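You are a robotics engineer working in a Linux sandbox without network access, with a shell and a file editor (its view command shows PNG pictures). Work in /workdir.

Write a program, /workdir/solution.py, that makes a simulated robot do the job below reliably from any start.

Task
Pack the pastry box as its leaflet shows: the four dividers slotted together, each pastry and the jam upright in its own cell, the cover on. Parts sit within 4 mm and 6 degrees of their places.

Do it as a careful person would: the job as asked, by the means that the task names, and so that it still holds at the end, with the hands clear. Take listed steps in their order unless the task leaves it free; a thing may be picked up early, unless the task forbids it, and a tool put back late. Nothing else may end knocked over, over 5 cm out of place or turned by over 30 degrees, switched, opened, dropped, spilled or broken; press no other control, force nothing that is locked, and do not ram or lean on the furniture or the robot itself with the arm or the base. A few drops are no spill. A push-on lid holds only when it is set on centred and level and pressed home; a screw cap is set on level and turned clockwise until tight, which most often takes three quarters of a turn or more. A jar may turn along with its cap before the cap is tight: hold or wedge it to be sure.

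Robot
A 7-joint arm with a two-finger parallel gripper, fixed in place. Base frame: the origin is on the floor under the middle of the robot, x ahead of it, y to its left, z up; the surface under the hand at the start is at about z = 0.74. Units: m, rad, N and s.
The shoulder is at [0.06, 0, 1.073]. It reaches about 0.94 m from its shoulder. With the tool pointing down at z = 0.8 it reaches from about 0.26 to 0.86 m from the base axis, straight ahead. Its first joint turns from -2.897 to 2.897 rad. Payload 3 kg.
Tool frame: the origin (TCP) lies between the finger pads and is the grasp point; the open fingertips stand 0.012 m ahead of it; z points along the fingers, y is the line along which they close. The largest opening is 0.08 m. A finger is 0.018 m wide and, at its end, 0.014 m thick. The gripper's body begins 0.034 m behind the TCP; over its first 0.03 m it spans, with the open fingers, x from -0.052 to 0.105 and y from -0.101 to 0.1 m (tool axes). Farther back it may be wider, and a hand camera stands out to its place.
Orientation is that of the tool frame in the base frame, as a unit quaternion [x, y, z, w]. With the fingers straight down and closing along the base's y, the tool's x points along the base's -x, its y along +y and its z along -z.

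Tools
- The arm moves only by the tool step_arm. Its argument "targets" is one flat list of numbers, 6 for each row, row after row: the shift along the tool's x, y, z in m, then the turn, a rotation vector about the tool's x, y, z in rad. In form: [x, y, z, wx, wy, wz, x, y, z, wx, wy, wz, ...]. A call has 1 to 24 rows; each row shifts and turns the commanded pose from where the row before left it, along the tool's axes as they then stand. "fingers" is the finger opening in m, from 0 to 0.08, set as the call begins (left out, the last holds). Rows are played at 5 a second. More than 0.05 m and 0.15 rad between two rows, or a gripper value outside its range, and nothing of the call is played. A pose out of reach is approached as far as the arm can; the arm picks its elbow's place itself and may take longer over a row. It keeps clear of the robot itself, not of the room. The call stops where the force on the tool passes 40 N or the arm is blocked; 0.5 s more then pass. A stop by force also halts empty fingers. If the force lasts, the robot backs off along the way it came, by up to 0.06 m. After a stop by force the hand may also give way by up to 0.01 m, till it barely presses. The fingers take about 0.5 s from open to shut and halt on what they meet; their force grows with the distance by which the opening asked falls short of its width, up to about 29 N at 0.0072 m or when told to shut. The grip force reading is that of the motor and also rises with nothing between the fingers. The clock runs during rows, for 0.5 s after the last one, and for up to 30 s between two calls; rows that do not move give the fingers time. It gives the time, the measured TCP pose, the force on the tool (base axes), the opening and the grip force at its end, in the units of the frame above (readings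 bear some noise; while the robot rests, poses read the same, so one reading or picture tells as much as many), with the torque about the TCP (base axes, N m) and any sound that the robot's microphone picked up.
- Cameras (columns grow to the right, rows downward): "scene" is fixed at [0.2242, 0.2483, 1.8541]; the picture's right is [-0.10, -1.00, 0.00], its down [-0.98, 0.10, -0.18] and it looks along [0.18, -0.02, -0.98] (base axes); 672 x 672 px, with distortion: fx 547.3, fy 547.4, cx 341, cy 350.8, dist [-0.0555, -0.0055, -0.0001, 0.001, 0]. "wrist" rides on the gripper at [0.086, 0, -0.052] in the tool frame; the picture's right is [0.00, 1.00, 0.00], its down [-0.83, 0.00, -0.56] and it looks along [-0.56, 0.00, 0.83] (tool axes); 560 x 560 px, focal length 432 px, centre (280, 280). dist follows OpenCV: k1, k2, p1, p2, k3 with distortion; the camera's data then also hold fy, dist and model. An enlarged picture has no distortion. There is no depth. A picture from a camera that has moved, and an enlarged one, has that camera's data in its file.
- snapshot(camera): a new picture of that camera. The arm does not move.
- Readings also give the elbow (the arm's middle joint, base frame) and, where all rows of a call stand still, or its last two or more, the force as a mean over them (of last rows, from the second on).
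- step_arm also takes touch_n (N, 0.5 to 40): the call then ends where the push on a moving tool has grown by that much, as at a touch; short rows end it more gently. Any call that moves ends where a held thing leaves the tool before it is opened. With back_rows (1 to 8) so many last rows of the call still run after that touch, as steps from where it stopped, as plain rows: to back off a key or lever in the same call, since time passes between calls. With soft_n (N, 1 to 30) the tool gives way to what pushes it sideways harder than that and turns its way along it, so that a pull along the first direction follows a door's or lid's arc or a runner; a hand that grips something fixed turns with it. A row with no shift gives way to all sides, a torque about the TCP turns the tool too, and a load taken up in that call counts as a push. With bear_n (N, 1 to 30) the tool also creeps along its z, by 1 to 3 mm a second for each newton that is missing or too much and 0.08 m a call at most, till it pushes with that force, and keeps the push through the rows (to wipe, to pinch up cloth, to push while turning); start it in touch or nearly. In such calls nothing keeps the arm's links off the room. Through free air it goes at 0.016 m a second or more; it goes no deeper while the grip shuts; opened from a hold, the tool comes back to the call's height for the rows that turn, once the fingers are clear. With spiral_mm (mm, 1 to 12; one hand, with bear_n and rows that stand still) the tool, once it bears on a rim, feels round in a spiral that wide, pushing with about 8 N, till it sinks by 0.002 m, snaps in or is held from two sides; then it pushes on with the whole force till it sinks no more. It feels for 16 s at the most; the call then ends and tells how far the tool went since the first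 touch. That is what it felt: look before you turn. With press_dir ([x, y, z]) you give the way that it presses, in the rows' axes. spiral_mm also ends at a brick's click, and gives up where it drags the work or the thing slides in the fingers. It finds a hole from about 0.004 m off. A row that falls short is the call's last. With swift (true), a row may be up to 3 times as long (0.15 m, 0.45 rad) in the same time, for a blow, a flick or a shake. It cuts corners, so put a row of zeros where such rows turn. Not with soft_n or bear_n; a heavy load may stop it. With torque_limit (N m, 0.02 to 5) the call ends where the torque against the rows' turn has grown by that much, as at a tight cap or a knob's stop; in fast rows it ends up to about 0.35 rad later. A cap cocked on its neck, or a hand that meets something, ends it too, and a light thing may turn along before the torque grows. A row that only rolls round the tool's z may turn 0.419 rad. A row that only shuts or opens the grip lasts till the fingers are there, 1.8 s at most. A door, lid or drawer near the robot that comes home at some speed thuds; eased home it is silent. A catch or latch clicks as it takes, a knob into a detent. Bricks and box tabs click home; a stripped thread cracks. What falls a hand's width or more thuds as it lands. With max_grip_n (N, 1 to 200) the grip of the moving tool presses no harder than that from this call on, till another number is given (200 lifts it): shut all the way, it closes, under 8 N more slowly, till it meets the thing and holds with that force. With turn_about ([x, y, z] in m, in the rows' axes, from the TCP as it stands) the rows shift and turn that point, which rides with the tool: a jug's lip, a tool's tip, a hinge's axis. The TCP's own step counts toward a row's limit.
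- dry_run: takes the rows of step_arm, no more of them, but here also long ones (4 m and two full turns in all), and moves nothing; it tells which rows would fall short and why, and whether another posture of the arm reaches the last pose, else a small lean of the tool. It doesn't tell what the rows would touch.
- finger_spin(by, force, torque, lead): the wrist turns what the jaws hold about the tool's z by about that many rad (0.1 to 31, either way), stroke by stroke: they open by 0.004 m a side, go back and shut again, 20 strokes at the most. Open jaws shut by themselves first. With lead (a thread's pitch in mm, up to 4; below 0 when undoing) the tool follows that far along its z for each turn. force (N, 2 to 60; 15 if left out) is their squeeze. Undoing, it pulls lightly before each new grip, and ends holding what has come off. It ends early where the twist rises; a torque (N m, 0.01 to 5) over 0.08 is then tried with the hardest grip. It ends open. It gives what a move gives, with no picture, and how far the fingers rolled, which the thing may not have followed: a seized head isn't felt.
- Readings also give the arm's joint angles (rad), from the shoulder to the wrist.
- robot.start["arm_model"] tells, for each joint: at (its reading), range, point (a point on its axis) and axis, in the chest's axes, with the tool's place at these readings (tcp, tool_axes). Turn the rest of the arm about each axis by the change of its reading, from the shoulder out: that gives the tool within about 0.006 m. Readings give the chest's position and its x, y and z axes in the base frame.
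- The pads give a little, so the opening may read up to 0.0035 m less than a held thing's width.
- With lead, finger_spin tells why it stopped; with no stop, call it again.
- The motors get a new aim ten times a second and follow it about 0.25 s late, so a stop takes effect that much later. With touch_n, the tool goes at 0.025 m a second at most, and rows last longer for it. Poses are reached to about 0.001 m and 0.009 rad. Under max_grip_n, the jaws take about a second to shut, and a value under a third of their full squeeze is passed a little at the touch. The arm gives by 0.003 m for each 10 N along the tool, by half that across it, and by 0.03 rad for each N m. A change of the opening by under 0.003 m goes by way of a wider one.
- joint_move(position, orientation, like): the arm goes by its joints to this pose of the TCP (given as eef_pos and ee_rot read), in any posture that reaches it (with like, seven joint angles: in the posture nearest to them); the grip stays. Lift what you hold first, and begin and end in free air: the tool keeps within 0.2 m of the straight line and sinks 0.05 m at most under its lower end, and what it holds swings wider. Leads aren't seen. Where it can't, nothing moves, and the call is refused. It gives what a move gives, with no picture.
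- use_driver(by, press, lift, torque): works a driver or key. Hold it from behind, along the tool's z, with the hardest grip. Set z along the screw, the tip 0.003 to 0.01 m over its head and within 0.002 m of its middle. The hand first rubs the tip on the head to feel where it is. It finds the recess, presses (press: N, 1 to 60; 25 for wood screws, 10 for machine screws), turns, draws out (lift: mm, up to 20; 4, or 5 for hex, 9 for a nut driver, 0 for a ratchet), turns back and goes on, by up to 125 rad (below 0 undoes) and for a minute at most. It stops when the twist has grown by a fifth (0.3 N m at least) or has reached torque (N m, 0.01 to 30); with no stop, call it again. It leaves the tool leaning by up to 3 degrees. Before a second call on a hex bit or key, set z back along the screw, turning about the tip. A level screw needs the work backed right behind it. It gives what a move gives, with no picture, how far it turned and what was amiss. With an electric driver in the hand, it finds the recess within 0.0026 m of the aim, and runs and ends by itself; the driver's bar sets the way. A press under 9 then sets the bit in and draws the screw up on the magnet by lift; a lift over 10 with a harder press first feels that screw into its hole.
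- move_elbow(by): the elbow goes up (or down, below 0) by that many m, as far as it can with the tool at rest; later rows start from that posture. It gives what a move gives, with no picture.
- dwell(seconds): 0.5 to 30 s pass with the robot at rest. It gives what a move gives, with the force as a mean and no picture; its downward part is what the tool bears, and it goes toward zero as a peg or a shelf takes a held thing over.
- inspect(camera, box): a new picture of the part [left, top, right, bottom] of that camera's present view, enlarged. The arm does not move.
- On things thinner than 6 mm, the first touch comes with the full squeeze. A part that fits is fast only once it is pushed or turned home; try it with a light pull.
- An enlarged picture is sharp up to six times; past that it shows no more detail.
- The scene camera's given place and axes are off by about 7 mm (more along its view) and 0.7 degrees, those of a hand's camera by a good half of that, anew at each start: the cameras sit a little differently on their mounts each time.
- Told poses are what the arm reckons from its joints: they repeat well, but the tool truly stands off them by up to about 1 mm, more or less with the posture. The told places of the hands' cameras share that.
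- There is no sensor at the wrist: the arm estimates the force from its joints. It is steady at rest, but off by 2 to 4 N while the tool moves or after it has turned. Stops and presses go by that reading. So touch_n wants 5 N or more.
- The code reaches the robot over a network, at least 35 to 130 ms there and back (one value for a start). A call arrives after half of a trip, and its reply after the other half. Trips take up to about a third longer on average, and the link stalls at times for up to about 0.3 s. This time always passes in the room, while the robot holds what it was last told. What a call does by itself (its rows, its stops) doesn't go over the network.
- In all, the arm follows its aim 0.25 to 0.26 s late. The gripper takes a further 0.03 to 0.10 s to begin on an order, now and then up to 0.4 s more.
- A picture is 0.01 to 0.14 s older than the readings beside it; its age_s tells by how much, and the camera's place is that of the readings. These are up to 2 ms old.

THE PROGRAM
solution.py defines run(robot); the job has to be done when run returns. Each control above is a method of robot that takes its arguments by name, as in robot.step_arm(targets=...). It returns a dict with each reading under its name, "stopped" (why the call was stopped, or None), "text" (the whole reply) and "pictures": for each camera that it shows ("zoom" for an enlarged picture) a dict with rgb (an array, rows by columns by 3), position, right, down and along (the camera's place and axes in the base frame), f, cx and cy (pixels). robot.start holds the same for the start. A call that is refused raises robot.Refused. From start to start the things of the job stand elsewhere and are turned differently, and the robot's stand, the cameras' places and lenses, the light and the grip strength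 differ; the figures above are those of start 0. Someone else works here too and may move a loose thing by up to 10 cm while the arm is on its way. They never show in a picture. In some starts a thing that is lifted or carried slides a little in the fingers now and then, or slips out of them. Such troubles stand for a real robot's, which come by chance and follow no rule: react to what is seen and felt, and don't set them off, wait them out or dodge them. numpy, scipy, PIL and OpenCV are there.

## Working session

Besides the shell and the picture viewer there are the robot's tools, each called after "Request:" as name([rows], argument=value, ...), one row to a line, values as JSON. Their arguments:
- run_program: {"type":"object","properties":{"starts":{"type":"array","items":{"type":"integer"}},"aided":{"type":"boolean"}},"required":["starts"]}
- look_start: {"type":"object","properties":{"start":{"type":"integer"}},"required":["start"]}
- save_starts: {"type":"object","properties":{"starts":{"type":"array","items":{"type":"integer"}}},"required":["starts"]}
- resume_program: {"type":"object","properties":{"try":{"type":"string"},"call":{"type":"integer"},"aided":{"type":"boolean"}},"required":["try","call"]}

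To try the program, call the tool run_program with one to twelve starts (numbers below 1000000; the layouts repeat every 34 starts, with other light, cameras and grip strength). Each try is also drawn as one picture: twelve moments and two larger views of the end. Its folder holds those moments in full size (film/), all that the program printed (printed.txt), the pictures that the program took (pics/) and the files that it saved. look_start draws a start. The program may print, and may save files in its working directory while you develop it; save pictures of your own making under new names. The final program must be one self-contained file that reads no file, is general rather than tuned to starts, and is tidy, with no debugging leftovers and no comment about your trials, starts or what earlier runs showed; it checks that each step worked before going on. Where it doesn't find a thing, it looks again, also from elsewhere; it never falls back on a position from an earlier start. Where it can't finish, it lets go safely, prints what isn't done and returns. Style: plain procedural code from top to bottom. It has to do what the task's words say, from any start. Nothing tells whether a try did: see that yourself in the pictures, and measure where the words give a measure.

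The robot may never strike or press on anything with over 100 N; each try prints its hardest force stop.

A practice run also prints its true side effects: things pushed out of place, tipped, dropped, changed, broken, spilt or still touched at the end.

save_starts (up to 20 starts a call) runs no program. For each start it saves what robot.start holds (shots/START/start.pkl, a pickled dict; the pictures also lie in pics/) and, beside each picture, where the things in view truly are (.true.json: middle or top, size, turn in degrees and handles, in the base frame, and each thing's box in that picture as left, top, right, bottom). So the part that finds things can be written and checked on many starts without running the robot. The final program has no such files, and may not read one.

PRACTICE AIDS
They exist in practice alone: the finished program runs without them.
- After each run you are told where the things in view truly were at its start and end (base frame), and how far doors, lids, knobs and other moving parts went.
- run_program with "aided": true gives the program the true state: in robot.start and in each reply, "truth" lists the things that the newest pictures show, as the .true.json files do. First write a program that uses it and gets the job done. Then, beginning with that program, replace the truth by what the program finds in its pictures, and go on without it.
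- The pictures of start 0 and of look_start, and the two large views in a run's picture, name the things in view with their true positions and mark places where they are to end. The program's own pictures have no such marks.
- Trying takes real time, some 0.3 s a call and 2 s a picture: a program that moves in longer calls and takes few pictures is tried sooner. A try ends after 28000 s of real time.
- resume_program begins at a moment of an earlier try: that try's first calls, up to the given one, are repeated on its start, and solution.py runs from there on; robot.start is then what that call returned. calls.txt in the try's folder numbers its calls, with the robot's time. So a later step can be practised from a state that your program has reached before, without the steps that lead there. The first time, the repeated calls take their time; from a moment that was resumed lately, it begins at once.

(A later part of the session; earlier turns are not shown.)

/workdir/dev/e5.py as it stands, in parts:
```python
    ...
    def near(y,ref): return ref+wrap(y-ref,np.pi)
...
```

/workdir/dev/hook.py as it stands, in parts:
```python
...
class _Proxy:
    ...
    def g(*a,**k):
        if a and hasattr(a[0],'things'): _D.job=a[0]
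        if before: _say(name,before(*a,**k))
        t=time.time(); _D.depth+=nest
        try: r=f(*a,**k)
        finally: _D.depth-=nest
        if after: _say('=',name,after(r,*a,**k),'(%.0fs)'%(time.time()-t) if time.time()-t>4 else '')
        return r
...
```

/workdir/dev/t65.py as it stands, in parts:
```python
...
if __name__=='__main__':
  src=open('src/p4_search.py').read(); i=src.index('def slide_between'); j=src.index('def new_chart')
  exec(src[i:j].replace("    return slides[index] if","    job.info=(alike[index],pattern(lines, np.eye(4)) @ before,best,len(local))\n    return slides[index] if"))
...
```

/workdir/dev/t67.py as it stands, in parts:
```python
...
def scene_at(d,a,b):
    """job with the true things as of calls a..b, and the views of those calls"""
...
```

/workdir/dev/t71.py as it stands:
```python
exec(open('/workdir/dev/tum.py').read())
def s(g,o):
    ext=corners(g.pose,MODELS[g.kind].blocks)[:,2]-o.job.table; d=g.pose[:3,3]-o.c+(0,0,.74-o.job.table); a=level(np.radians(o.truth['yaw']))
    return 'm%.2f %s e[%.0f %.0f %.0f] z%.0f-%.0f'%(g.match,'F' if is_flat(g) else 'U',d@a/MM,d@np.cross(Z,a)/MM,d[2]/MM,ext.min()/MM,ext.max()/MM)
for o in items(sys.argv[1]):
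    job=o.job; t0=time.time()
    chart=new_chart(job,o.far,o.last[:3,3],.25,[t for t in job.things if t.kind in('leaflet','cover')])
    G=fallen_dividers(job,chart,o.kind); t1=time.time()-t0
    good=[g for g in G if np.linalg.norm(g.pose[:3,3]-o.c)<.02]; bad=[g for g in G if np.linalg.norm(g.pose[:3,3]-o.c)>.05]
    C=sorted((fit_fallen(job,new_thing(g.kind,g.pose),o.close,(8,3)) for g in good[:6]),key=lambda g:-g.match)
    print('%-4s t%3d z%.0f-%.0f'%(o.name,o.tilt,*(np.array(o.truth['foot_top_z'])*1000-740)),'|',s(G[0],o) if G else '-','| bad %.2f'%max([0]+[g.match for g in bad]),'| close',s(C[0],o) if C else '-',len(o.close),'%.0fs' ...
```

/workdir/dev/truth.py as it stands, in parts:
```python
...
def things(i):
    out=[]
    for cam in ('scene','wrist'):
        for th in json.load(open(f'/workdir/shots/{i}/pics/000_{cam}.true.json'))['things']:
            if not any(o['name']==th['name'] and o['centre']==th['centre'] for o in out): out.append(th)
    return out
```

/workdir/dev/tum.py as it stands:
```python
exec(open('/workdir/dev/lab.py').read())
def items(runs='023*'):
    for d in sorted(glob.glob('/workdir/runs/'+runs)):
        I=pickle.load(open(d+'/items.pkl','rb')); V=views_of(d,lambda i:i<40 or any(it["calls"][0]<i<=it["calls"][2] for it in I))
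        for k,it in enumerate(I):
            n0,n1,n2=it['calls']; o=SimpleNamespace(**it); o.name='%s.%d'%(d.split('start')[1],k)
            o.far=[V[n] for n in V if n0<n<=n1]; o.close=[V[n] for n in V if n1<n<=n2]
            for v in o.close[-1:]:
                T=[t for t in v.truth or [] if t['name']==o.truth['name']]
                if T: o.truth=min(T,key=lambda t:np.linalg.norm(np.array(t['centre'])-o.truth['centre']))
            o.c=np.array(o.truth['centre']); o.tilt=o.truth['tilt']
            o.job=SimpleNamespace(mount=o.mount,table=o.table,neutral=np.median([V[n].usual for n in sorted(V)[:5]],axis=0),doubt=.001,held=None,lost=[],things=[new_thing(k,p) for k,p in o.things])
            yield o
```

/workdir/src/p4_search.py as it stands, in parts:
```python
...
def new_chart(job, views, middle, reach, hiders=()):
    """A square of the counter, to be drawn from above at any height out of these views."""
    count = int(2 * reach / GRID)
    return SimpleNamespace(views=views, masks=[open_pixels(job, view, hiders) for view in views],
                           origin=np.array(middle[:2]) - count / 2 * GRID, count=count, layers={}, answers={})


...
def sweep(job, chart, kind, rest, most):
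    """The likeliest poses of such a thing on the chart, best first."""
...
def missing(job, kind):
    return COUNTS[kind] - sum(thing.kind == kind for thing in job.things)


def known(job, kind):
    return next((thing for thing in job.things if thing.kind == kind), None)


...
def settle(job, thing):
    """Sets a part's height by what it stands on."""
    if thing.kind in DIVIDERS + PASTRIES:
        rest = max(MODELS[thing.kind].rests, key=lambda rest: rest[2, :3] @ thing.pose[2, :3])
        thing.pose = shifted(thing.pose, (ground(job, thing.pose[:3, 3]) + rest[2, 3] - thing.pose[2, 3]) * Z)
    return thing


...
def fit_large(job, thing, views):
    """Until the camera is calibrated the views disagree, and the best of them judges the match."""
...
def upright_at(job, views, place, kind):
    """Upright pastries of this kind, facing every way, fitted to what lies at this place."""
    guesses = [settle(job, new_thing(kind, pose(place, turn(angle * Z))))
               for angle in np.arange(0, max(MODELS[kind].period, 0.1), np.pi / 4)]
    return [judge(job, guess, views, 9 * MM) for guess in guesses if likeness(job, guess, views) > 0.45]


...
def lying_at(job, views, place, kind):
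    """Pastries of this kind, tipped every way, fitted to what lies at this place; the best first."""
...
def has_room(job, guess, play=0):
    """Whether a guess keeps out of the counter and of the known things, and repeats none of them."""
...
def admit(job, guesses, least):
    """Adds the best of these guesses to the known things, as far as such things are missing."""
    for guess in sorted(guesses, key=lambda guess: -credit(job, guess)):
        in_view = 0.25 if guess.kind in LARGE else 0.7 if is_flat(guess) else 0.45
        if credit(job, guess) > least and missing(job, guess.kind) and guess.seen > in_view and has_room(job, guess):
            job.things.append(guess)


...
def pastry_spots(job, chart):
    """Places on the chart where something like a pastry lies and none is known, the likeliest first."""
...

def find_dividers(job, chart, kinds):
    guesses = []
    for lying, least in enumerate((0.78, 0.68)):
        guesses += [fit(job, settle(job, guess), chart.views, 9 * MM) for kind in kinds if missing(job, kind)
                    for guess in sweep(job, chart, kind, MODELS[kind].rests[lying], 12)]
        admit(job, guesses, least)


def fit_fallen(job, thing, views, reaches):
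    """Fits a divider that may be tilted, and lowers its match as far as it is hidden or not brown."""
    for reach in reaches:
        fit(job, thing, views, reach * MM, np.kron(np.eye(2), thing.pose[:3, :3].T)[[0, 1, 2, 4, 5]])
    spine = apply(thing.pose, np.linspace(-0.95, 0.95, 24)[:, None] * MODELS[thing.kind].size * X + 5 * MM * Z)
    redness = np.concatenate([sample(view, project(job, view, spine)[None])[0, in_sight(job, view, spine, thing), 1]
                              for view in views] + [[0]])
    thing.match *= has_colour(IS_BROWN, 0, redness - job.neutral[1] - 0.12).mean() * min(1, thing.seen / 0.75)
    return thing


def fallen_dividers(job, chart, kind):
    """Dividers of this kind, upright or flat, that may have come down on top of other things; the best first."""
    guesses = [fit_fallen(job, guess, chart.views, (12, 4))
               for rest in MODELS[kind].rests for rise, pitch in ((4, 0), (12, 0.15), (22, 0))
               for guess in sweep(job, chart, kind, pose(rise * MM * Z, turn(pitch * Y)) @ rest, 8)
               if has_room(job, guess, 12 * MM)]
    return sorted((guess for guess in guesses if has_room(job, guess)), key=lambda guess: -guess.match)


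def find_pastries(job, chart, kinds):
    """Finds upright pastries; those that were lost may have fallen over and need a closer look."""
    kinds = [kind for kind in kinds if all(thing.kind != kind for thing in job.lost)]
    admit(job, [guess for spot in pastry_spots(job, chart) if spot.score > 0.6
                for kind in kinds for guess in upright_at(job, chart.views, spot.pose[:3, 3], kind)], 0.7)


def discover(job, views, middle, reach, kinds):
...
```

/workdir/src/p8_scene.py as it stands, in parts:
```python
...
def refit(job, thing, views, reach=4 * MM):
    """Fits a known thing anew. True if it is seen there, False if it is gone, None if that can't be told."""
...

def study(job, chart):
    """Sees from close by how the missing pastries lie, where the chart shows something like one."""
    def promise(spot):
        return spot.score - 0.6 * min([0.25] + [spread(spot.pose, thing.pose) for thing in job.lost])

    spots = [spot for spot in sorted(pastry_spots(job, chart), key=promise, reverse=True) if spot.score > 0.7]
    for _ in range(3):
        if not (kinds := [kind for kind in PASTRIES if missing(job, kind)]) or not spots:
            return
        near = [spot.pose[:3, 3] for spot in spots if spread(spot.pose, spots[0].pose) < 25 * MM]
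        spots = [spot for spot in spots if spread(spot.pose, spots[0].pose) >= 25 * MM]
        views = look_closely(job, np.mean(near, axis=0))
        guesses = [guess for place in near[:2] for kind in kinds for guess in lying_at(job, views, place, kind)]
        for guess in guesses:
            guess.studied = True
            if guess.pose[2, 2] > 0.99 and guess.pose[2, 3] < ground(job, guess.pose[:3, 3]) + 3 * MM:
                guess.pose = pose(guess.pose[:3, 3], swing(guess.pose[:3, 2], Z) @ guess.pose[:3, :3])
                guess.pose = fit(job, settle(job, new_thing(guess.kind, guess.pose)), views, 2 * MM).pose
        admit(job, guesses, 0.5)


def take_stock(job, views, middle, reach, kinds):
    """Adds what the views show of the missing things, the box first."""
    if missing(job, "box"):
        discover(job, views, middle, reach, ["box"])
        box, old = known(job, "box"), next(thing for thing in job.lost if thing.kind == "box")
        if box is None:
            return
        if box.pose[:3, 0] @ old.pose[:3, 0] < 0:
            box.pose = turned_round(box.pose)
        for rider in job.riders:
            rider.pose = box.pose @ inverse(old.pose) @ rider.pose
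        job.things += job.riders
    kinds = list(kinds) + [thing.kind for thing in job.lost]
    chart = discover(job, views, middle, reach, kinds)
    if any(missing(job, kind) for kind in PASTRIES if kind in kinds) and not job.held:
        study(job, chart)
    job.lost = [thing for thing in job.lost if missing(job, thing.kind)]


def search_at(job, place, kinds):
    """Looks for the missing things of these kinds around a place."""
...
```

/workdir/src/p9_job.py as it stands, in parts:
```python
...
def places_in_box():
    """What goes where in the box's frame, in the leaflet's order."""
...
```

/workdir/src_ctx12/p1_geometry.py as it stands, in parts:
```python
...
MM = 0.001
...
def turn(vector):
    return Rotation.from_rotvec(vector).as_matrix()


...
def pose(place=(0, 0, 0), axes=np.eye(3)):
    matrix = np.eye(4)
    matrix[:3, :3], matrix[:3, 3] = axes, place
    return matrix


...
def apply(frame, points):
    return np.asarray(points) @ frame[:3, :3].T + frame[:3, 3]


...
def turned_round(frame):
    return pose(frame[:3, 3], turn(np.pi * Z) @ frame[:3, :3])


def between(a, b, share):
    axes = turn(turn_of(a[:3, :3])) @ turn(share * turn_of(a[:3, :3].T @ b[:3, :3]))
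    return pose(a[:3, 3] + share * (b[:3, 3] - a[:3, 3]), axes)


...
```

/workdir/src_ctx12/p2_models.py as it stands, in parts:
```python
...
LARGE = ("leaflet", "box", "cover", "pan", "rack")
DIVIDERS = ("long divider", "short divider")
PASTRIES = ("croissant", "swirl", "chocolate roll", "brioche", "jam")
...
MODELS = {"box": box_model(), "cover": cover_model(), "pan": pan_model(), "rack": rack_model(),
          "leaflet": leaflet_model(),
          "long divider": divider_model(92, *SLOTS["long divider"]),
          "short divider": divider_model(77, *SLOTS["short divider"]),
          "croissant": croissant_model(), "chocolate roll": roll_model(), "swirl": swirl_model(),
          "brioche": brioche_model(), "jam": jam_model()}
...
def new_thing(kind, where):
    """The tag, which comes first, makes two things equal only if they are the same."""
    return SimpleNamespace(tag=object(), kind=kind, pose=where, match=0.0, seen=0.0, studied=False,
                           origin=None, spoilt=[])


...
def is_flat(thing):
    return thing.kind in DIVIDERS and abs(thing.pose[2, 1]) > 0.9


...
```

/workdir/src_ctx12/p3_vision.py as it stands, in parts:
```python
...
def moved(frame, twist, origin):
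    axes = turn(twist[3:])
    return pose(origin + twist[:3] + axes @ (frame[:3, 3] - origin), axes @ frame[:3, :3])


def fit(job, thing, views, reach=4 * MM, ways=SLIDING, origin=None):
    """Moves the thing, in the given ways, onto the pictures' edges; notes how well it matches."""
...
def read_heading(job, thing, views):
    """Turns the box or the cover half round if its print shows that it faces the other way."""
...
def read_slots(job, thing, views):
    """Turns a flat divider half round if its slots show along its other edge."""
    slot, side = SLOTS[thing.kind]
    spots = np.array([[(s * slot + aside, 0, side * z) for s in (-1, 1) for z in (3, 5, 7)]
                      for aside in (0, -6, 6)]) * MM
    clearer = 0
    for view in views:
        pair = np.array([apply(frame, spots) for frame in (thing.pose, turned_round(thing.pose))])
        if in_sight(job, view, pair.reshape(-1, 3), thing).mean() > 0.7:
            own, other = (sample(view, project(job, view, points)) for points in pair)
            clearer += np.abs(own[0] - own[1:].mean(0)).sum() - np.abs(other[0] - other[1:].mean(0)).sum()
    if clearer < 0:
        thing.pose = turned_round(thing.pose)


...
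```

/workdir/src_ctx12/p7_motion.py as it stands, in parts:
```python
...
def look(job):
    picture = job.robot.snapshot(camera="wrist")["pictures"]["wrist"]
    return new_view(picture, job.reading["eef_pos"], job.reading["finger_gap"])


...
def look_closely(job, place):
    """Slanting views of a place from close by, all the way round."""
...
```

```bash
cd /workdir && python - <<'E'
import sys; sys.path.insert(0,'dev'); from ed import *
between('src/p4_search.py','def fallen_dividers(','def find_pastries(','''def fallen_dividers(job, chart, kind):
    """Dividers of this kind, upright or flat, that may have come down on top of other things; the best first."""
    guesses = []
    for rest, (rise, pitch) in itertools.product(MODELS[kind].rests, ((4, 0), (15, 0.15), (22, 0))):
        spots = sweep(job, chart, kind, pose(rise * MM * Z, turn(pitch * Y)) @ rest, 40)
        guesses += [fit_fallen(job, spot, chart.views, (12, 4)) for spot in spots if has_room(job, spot, 12 * MM)][:10]
    for _ in range(2):
        guesses = sorted(guesses, key=lambda guess: -guess.match)[:12]
        for guess, pitch, slide in itertools.product(guesses[:4], (-0.12, 0, 0.12), (-0.025, 0, 0.025)):
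            along = guess.pose[:3, 0]
            start = moved(guess.pose, np.r_[slide * along, pitch * np.cross(Z, along)], guess.pose[:3, 3])
            guesses.append(fit_fallen(job, new_thing(kind, start), chart.views, (12, 4)))
    return sorted((guess for guess in guesses if has_room(job, guess)), key=lambda guess: -guess.match)


''')
sub('src/p4_search.py',"""guesses += [fit_fallen(job, spot, chart.views, (12, 4)) for spot in spots if has_room(job, spot, 12 * MM)][:10]""","""spots = [spot for spot in spots if has_room(job, spot, 12 * MM)]
        guesses += [fit_fallen(job, spot, chart.views, (12, 4)) for spot in spots[:10]]""")
sub('dev/t71.py',"C=sorted((fit_fallen(job,new_thing(g.kind,g.pose),o.close,(8,3)) for g in good[:6]),key=lambda g:-g.match)","C=fallen_dividers(job,new_chart(job,o.close,o.c,.14),o.kind)")
E
export OMP_NUM_THREADS=1 OPENBLAS_NUM_THREADS=1; (timeout 560 python dev/t71.py '028_start[01]*' > /tmp/c.txt 2>&1 &) ; timeout 560 python dev/t71.py '028_start[2-9]*'; while pgrep -f t71.py >/dev/null; do sleep 2; done; cat /tmp/c.txt
```

```text
2.0  t176 z0-31 | m0.74 U e[-0 0 1] z0-33 | bad 0.00 | close m0.80 U e[0 0 -0] z-0-31 4 10s
2.1  t177 z1-31 | m0.71 U e[-0 -0 -1] z1-28 | bad 0.65 | close m0.74 U e[-1 0 -0] z1-31 4 9s
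20.0 t  8 z3-46 | m0.55 U e[-1 -1 -2] z2-44 | bad 0.00 | close m0.78 U e[-1 -1 -1] z3-46 4 11s
24.0 t  5 z0-35 | m0.73 U e[0 -0 -1] z0-33 | bad 0.00 | close m0.63 U e[1 -0 -0] z-0-36 4 11s
24.1 t  9 z3-49 | m0.77 U e[-0 -0 -2] z1-46 | bad 0.00 | close m0.60 U e[1 0 -0] z3-49 4 11s
29.0 t 11 z3-57 | m0.59 U e[-1 -2 -1] z3-55 | bad 0.00 | close m0.63 U e[-0 -2 -0] z3-57 4 10s
4.0  t 11 z3-56 | m0.67 U e[-0 0 -2] z0-53 | bad 0.36 | close m0.59 U e[0 -0 -0] z2-55 4 10s
7.0  t  3 z1-30 | m0.58 U e[-1 -0 -0] z0-30 | bad 0.00 | close m0.66 U e[-1 -0 0] z1-30 4 11s
7.1  t180 z8-28 | m0.65 U e[-1 0 -2] z5-26 | bad 0.00 | close m0.68 U e[-0 -0 -0] z7-28 4 9s
7.2  t180 z3-23 | m0.71 U e[-8 56 15] z1-54 | bad 0.71 | close m0.67 U e[-1 -1 -0] z3-23 4 8s
9.0  t  3 z3-31 | m0.63 U e[1 -0 -2] z-0-30 | bad 0.00 | close m0.65 U e[0 0 -0] z3-31 4 11s
9.1  t 10 z1-53 | m0.58 U e[-0 -1 1] z0-56 | bad 0.53 | close m0.68 U e[-0 -1 0] z1-53 4 10s
9.2  t180 z2-22 | m0.25 U e[16 0 -1] z-0-22 | bad 0.00 | close m0.76 U e[-1 -0 0] z2-22 4 9s
9.3  t 90 z3-28 | m0.78 F e[-1 -0 -1] z3-28 | bad 0.00 | close m0.72 F e[-1 -1 -0] z3-28 4 10s
0.0  t  3 z0-29 | m0.41 U e[8 30 10] z12-38 | bad 0.24 | close m0.71 U e[1 -0 -0] z0-29 4 12s
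0.1  t  0 z2-22 | m0.51 U e[-1 -0 -1] z1-22 | bad 0.00 | close m0.67 U e[-0 -1 0] z2-22 4 11s
0.2  t172 z3-45 | m0.43 F e[0 5 4] z22-34 | bad 0.33 | close m0.62 U e[-1 -0 -0] z3-45 4 11s
1.0  t  8 z3-47 | m0.60 U e[-0 1 2] z3-52 | bad 0.37 | close m0.74 U e[-1 1 -0] z3-47 4 11s
12.0 t 90 z0-16 | m0.68 F e[0 1 0] z0-16 | bad 0.00 | close m0.67 F e[0 1 -0] z-0-16 4 12s
12.1 t  8 z3-47 | m0.22 F e[-153 68 -6] z13-25 | bad 0.22 | close m0.66 U e[0 1 0] z3-48 4 9s
14.0 t 90 z8-11 | m0.71 F e[-0 0 1] z8-12 | bad 0.00 | close m0.62 F e[-0 1 1] z8-11 4 9s
14.1 t179 z22-45 | m0.54 U e[-1 -0 -4] z16-43 | bad 0.00 | close m0.63 U e[-0 -0 -0] z22-45 4 9s
18.0 t179 z22-45 | m0.64 U e[-0 -0 -3] z19-43 | bad 0.00 | close m0.74 U e[0 0 -0] z22-45 4 10s
```

```bash
cd /workdir && python - <<'E'
import sys; sys.path.insert(0,'dev'); from ed import *
sub('src/p8_scene.py','''def study(job, chart):''','''def study_divider(job, chart, kind):
    """Sees from close by how a missing divider lies, where the chart shows something like one or where it was lost."""
    places = [guess.pose[:3, 3] for guess in fallen_dividers(job, chart, kind)[:1] if guess.match > 0.35]
    for place in places + [thing.pose[:3, 3] for thing in job.lost if thing.kind == kind]:
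        if missing(job, kind) and (views := look_closely(job, place)):
            admit(job, fallen_dividers(job, new_chart(job, views, place, 0.16), kind), 0.55)


def study_pastries(job, chart):''','''        guesses = [guess for place in near[:2] for kind in kinds for guess in lying_at(job, views, place, kind)]''',
'''        guesses = [guess for place in near[:2] for kind in kinds if views for guess in lying_at(job, views, place, kind)]''',
'''    if any(missing(job, kind) for kind in PASTRIES if kind in kinds) and not job.held:
        study(job, chart)
''','''    for kind in DIVIDERS:
        if kind in kinds and missing(job, kind) and not job.held:
            study_divider(job, chart, kind)
    if any(missing(job, kind) for kind in PASTRIES if kind in kinds) and not job.held:
        study_pastries(job, chart)
''')
sub('src/p3_vision.py','''    clearer = 0
    for view in views:
        pair = np.array([apply(frame, spots) for frame in (thing.pose, turned_round(thing.pose))])''','''    clearer, turned = 0, thing.pose @ pose(axes=turn(np.pi * Y))
    for view in views:
        pair = np.array([apply(frame, spots) for frame in (thing.pose, turned)])''','''    if clearer < 0:
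        thing.pose = turned_round(thing.pose)''','''    if clearer < 0:
        thing.pose = turned''')
E
cat > dev/t72.py <<'E'
exec(open('/workdir/dev/tum.py').read())
for o in items(sys.argv[1]):
    job=o.job; n=len(job.things)
    chart=new_chart(job,o.far,o.last[:3,3],.25,[t for t in job.things if t.kind in('leaflet','cover')])
    find_dividers(job,chart,[o.kind]); lv=[(round(t.match,2),((t.pose[:3,3]-o.c)*1000).round()) for t in job.things[n:]]; del job.things[n:]
    ch=new_chart(job,o.close,o.c,.16); C=fallen_dividers(job,ch,o.kind); job.things.append(C[0]); other=[k for k in DIVIDERS if k!=o.kind][0]
    F=[max([0]+[g.match for g in fallen_dividers(job,ch,k)]) for k in (o.kind,)]
    job.things.pop(); W=max([0]+[g.match for g in fallen_dividers(job,ch,other)])
    print('%-4s t%3d true %.2f false %.2f wrongkind %.2f'%(o.name,o.tilt,C[0].match,F[0],W),'level',lv,flush=True)
E
export OMP_NUM_THREADS=1 OPENBLAS_NUM_THREADS=1; (timeout 560 python dev/t72.py '028_start[01]*' > /tmp/c.txt 2>&1 &) ; timeout 560 python dev/t72.py '028_start[2-9]*'; while pgrep -f t72.py >/dev/null; do sleep 2; done; cat /tmp/c.txt
```

```text
2.0  t176 true 0.80 false 0.28 wrongkind 0.47 level []
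2.1  t177 true 0.74 false 0.00 wrongkind 0.43 level []
20.0 t  8 true 0.78 false 0.00 wrongkind 0.50 level []
24.0 t  5 true 0.63 false 0.37 wrongkind 0.54 level [(np.float64(0.72), array([ 0.,  0., -8.]))]
24.1 t  9 true 0.60 false 0.00 wrongkind 0.51 level []
29.0 t 11 true 0.63 false 0.09 wrongkind 0.42 level []
4.0  t 11 true 0.59 false 0.16 wrongkind 0.43 level []
7.0  t  3 true 0.66 false 0.00 wrongkind 0.56 level [(np.float64(0.79), array([-1.,  1., -3.]))]
7.1  t180 true 0.68 false 0.40 wrongkind 0.29 level []
0.0  t  3 true 0.71 false 0.30 wrongkind 0.52 level []
0.1  t  0 true 0.67 false 0.31 wrongkind 0.56 level [(np.float64(0.87), array([-1.,  0., -0.]))]
0.2  t172 true 0.62 false 0.47 wrongkind 0.37 level []
1.0  t  8 true 0.74 false 0.00 wrongkind 0.51 level [(np.float64(0.76), array([ 121., -194.,  -13.]))]
12.0 t 90 true 0.67 false 0.30 wrongkind 0.46 level []
12.1 t  8 true 0.66 false 0.34 wrongkind 0.48 level []
14.0 t 90 true 0.62 false 0.00 wrongkind 0.34 level []
14.1 t179 true 0.63 false 0.23 wrongkind 0.41 level []
18.0 t179 true 0.74 false 0.25 wrongkind 0.44 level []
```

```bash
cd /workdir && python - <<'E'
import sys; sys.path.insert(0,'dev'); from ed import *
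sub('src/p4_search.py','''        in_view = 0.25 if guess.kind in LARGE else 0.7 if is_flat(guess) else 0.45
''','''        in_view = 0.25 if guess.kind in LARGE else 0.45
''')
between('src/p4_search.py','def find_dividers(','def fit_fallen(','')
between('src/p4_search.py','def find_pastries(',None,'''def find_upright(job, chart, kinds):
    """Finds the missing dividers and pastries of these kinds that stand upright."""
    admit(job, [fit(job, settle(job, guess), chart.views, 9 * MM) for kind in lacking(job, kinds, DIVIDERS)
                for guess in sweep(job, chart, kind, MODELS[kind].rests[0], 12)], 0.78)
    if kinds := lacking(job, kinds, PASTRIES):
        admit(job, [guess for spot in pastry_spots(job, chart) if spot.score > 0.6
                    for kind in kinds for guess in upright_at(job, chart.views, spot.pose[:3, 3], kind)], 0.7)


def discover(job, views, middle, reach, kinds):
    """Searches the views for the missing things of these kinds, from the large to the small."""
    chart = new_chart(job, views, middle, reach)
    for kind in lacking(job, kinds, LARGE):
        guesses = sweep(job, chart, kind, MODELS[kind].rests[0], 4)
        admit(job, [fit_large(job, guess, views) for guess in guesses if guess.score > 0.5], 0.6)
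        if kind == "cover" and known(job, kind):
            read_heading(job, known(job, kind), views)
    chart = new_chart(job, views, middle, reach, [t for t in job.things if t.kind in ("leaflet", "cover")])
    find_upright(job, chart, kinds)
    return chart
''')
sub('src/p4_search.py','''def known(job, kind):''','''def lacking(job, kinds, family):
    return [kind for kind in family if kind in kinds and missing(job, kind)]


def known(job, kind):''','''def fallen_dividers(job, chart, kind):
    """Dividers of this kind, upright or flat, that may have come down on top of other things; the best first."""''','''def fallen_dividers(job, chart, kind):
    """Dividers of this kind, upright or flat, that may lie on top of other things; the best first."""''')
between('src/p8_scene.py','def study_divider(','def study_pastries(','''def study_dividers(job, chart, kinds):
    """Sees from close by how the missing dividers lie, where the chart shows one or where one was lost."""
    places = [guess.pose[:3, 3] for kind in lacking(job, kinds, DIVIDERS)
              for guess in fallen_dividers(job, chart, kind)[:1] if guess.match > 0.35]
    for place in places + [thing.pose[:3, 3] for thing in job.lost if thing.kind in DIVIDERS]:
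        if (wanted := lacking(job, kinds, DIVIDERS)) and (views := look_closely(job, place)):
            close = new_chart(job, views, place, 0.16)
            admit(job, [guess for kind in wanted for guess in fallen_dividers(job, close, kind)], 0.55)


''')
sub('src/p8_scene.py','''def study_pastries(job, chart):''','''def study_pastries(job, chart, kinds):''','''    spots = [spot for spot in sorted(pastry_spots(job, chart), key=promise, reverse=True) if spot.score > 0.7]
    for _ in range(3):
        if not (kinds := [kind for kind in PASTRIES if missing(job, kind)]) or not spots:
            return
''','''    spots = pastry_spots(job, chart) if lacking(job, kinds, PASTRIES) else []
    spots = [spot for spot in sorted(spots, key=promise, reverse=True) if spot.score > 0.7]
    for _ in range(3):
        if not spots or not (kinds := lacking(job, PASTRIES, PASTRIES)):
            return
''','''    kinds = list(kinds) + [thing.kind for thing in job.lost]
    chart = discover(job, views, middle, reach, kinds)
    for kind in DIVIDERS:
        if kind in kinds and missing(job, kind) and not job.held:
            study_divider(job, chart, kind)
    if any(missing(job, kind) for kind in PASTRIES if kind in kinds) and not job.held:
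        study_pastries(job, chart)
''','''    lost = [thing.kind for thing in job.lost]
    kinds = list(kinds) + lost
    chart = discover(job, views, middle, reach, [kind for kind in kinds if kind in LARGE or kind not in lost])
    if not job.held:
        study_dividers(job, chart, kinds)
        study_pastries(job, chart, kinds)
        find_upright(job, chart, lost)
''','''    """Adds what the views show of the missing things, the box first."""''','''    """Adds what the views show of the missing things, the box first. A part that was lost may have
    fallen over, so that it gets a close look."""''')
E
cat > dev/t73.py <<'E'
__name__='x'; exec(open('/workdir/dev/t67.py').read())
for d in sorted(glob.glob('/workdir/runs/'+sys.argv[1])):
    L=[int(l.split()[0]) for l in open(d+'/debug.txt') if '= look_over_box' in l]
    if not L or L[-1]>900: continue
    job,V=scene_at(d,L[-1]-9,L[-1]); vs=[V[k] for k in sorted(V)[-2:]]; box=known(job,'box'); refit(job,box,vs,4*MM); out=[]
    P=places_in_box(); job.things=[t for t in job.things if t.kind not in DIVIDERS]
    for p in P[:4]: job.things.append(new_thing(p.kind,box.pose@p.pose))
    for t in job.things[-4:]:
        s=t.pose; fit(job,t,vs,2*MM); out.append('%.2f/%.2f'%(t.match,t.seen)); t.pose=s
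    print(os.path.basename(d),*out,[l for l in open(d+'/debug.txt') if 'TRUTH' in l][0].split('TRUTH')[1].strip()[:70],flush=True)
E
export OMP_NUM_THREADS=1 OPENBLAS_NUM_THREADS=1; (timeout 400 python dev/t73.py '020*' > /tmp/c.txt 2>&1 &) ; timeout 400 python dev/t73.py '02[245]*'; while pgrep -f t73.py >/dev/null; do sleep 2; done; cat /tmp/c.txt
```

```text
022_start0 0.84/0.87 0.85/0.87 0.81/0.94 0.81/0.90 []
022_start10 0.77/0.85 0.80/0.87 0.77/0.81 0.79/0.92 []
022_start18 0.82/0.86 0.85/0.84 0.82/0.92 0.87/0.81 ['cho 2.9mm 1deg t0']
022_start20 0.81/0.90 0.83/0.82 0.87/0.93 0.85/0.93 []
022_start21 0.78/0.85 0.78/0.82 0.87/0.84 0.83/0.90 ['cro 1.7mm 9deg t0']
022_start22 0.81/0.84 0.81/0.84 0.81/0.92 0.82/0.87 []
022_start24 0.78/0.83 0.80/0.85 0.74/0.93 0.73/0.88 []
022_start25 0.79/0.85 0.76/0.87 0.78/0.92 0.73/0.90 []
022_start26 0.79/0.91 0.86/0.87 0.70/0.91 0.82/0.90 []
024_start10 0.75/0.87 0.82/0.87 0.77/0.90 0.78/0.93 []
024_start16 0.79/0.86 0.83/0.83 0.76/0.92 0.78/0.90 []
024_start21 0.79/0.84 0.83/0.85 0.82/0.93 0.84/0.80 ['cho 7.4mm 4deg t0']
024_start28 0.73/0.90 0.80/0.90 0.89/0.83 0.86/0.84 []
024_start29 0.83/0.86 0.79/0.82 0.78/0.94 0.84/0.94 []
024_start30 0.83/0.84 0.82/0.84 0.84/0.83 0.77/0.92 []
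024_start31 0.81/0.87 0.84/0.86 0.83/0.90 0.76/0.90 ['cro 1.2mm 4deg t0']
024_start33 0.84/0.85 0.80/0.84 0.81/0.92 0.74/0.93 []
025_start27 0.82/0.85 0.77/0.85 0.68/0.90 0.79/0.90 ['cro 2.9mm 1deg t0']
025_start39 0.80/0.87 0.83/0.87 0.79/0.92 0.81/0.92 []
025_start40 0.80/0.87 0.77/0.87 0.81/0.83 0.80/0.83 ['lon 0.2mm 1deg t5']
025_start47 0.73/0.87 0.68/0.87 0.80/0.83 0.81/0.82 []
020_start17 0.82/0.85 0.81/0.87 0.79/0.94 0.81/0.90 []
020_start23 0.43/0.84 0.53/0.91 0.50/0.84 0.33/0.83 ['lon 11.2mm 2deg t90', 'lon 13.2mm 1deg t90', 'sho 9.3mm 12deg t90', 
020_start7 0.85/0.87 0.81/0.82 0.79/0.93 0.78/0.82 []
020_start8 0.87/0.86 0.80/0.86 0.77/0.92 0.76/0.90 []
```

```bash
cd /workdir && wc -l src/p*.py && ls
```

```text
    93 src/p1_geometry.py
   278 src/p2_models.py
   280 src/p3_vision.py
   344 src/p4_search.py
    72 src/p5_room.py
   282 src/p6_plans.py
   168 src/p7_motion.py
   194 src/p8_scene.py
   421 src/p9_job.py
  2132 total
dev
pics
runs
shots
solution.py
src
src_ctx10
src_ctx11
src_ctx12
src_ctx6
src_ctx9
start0
view
```

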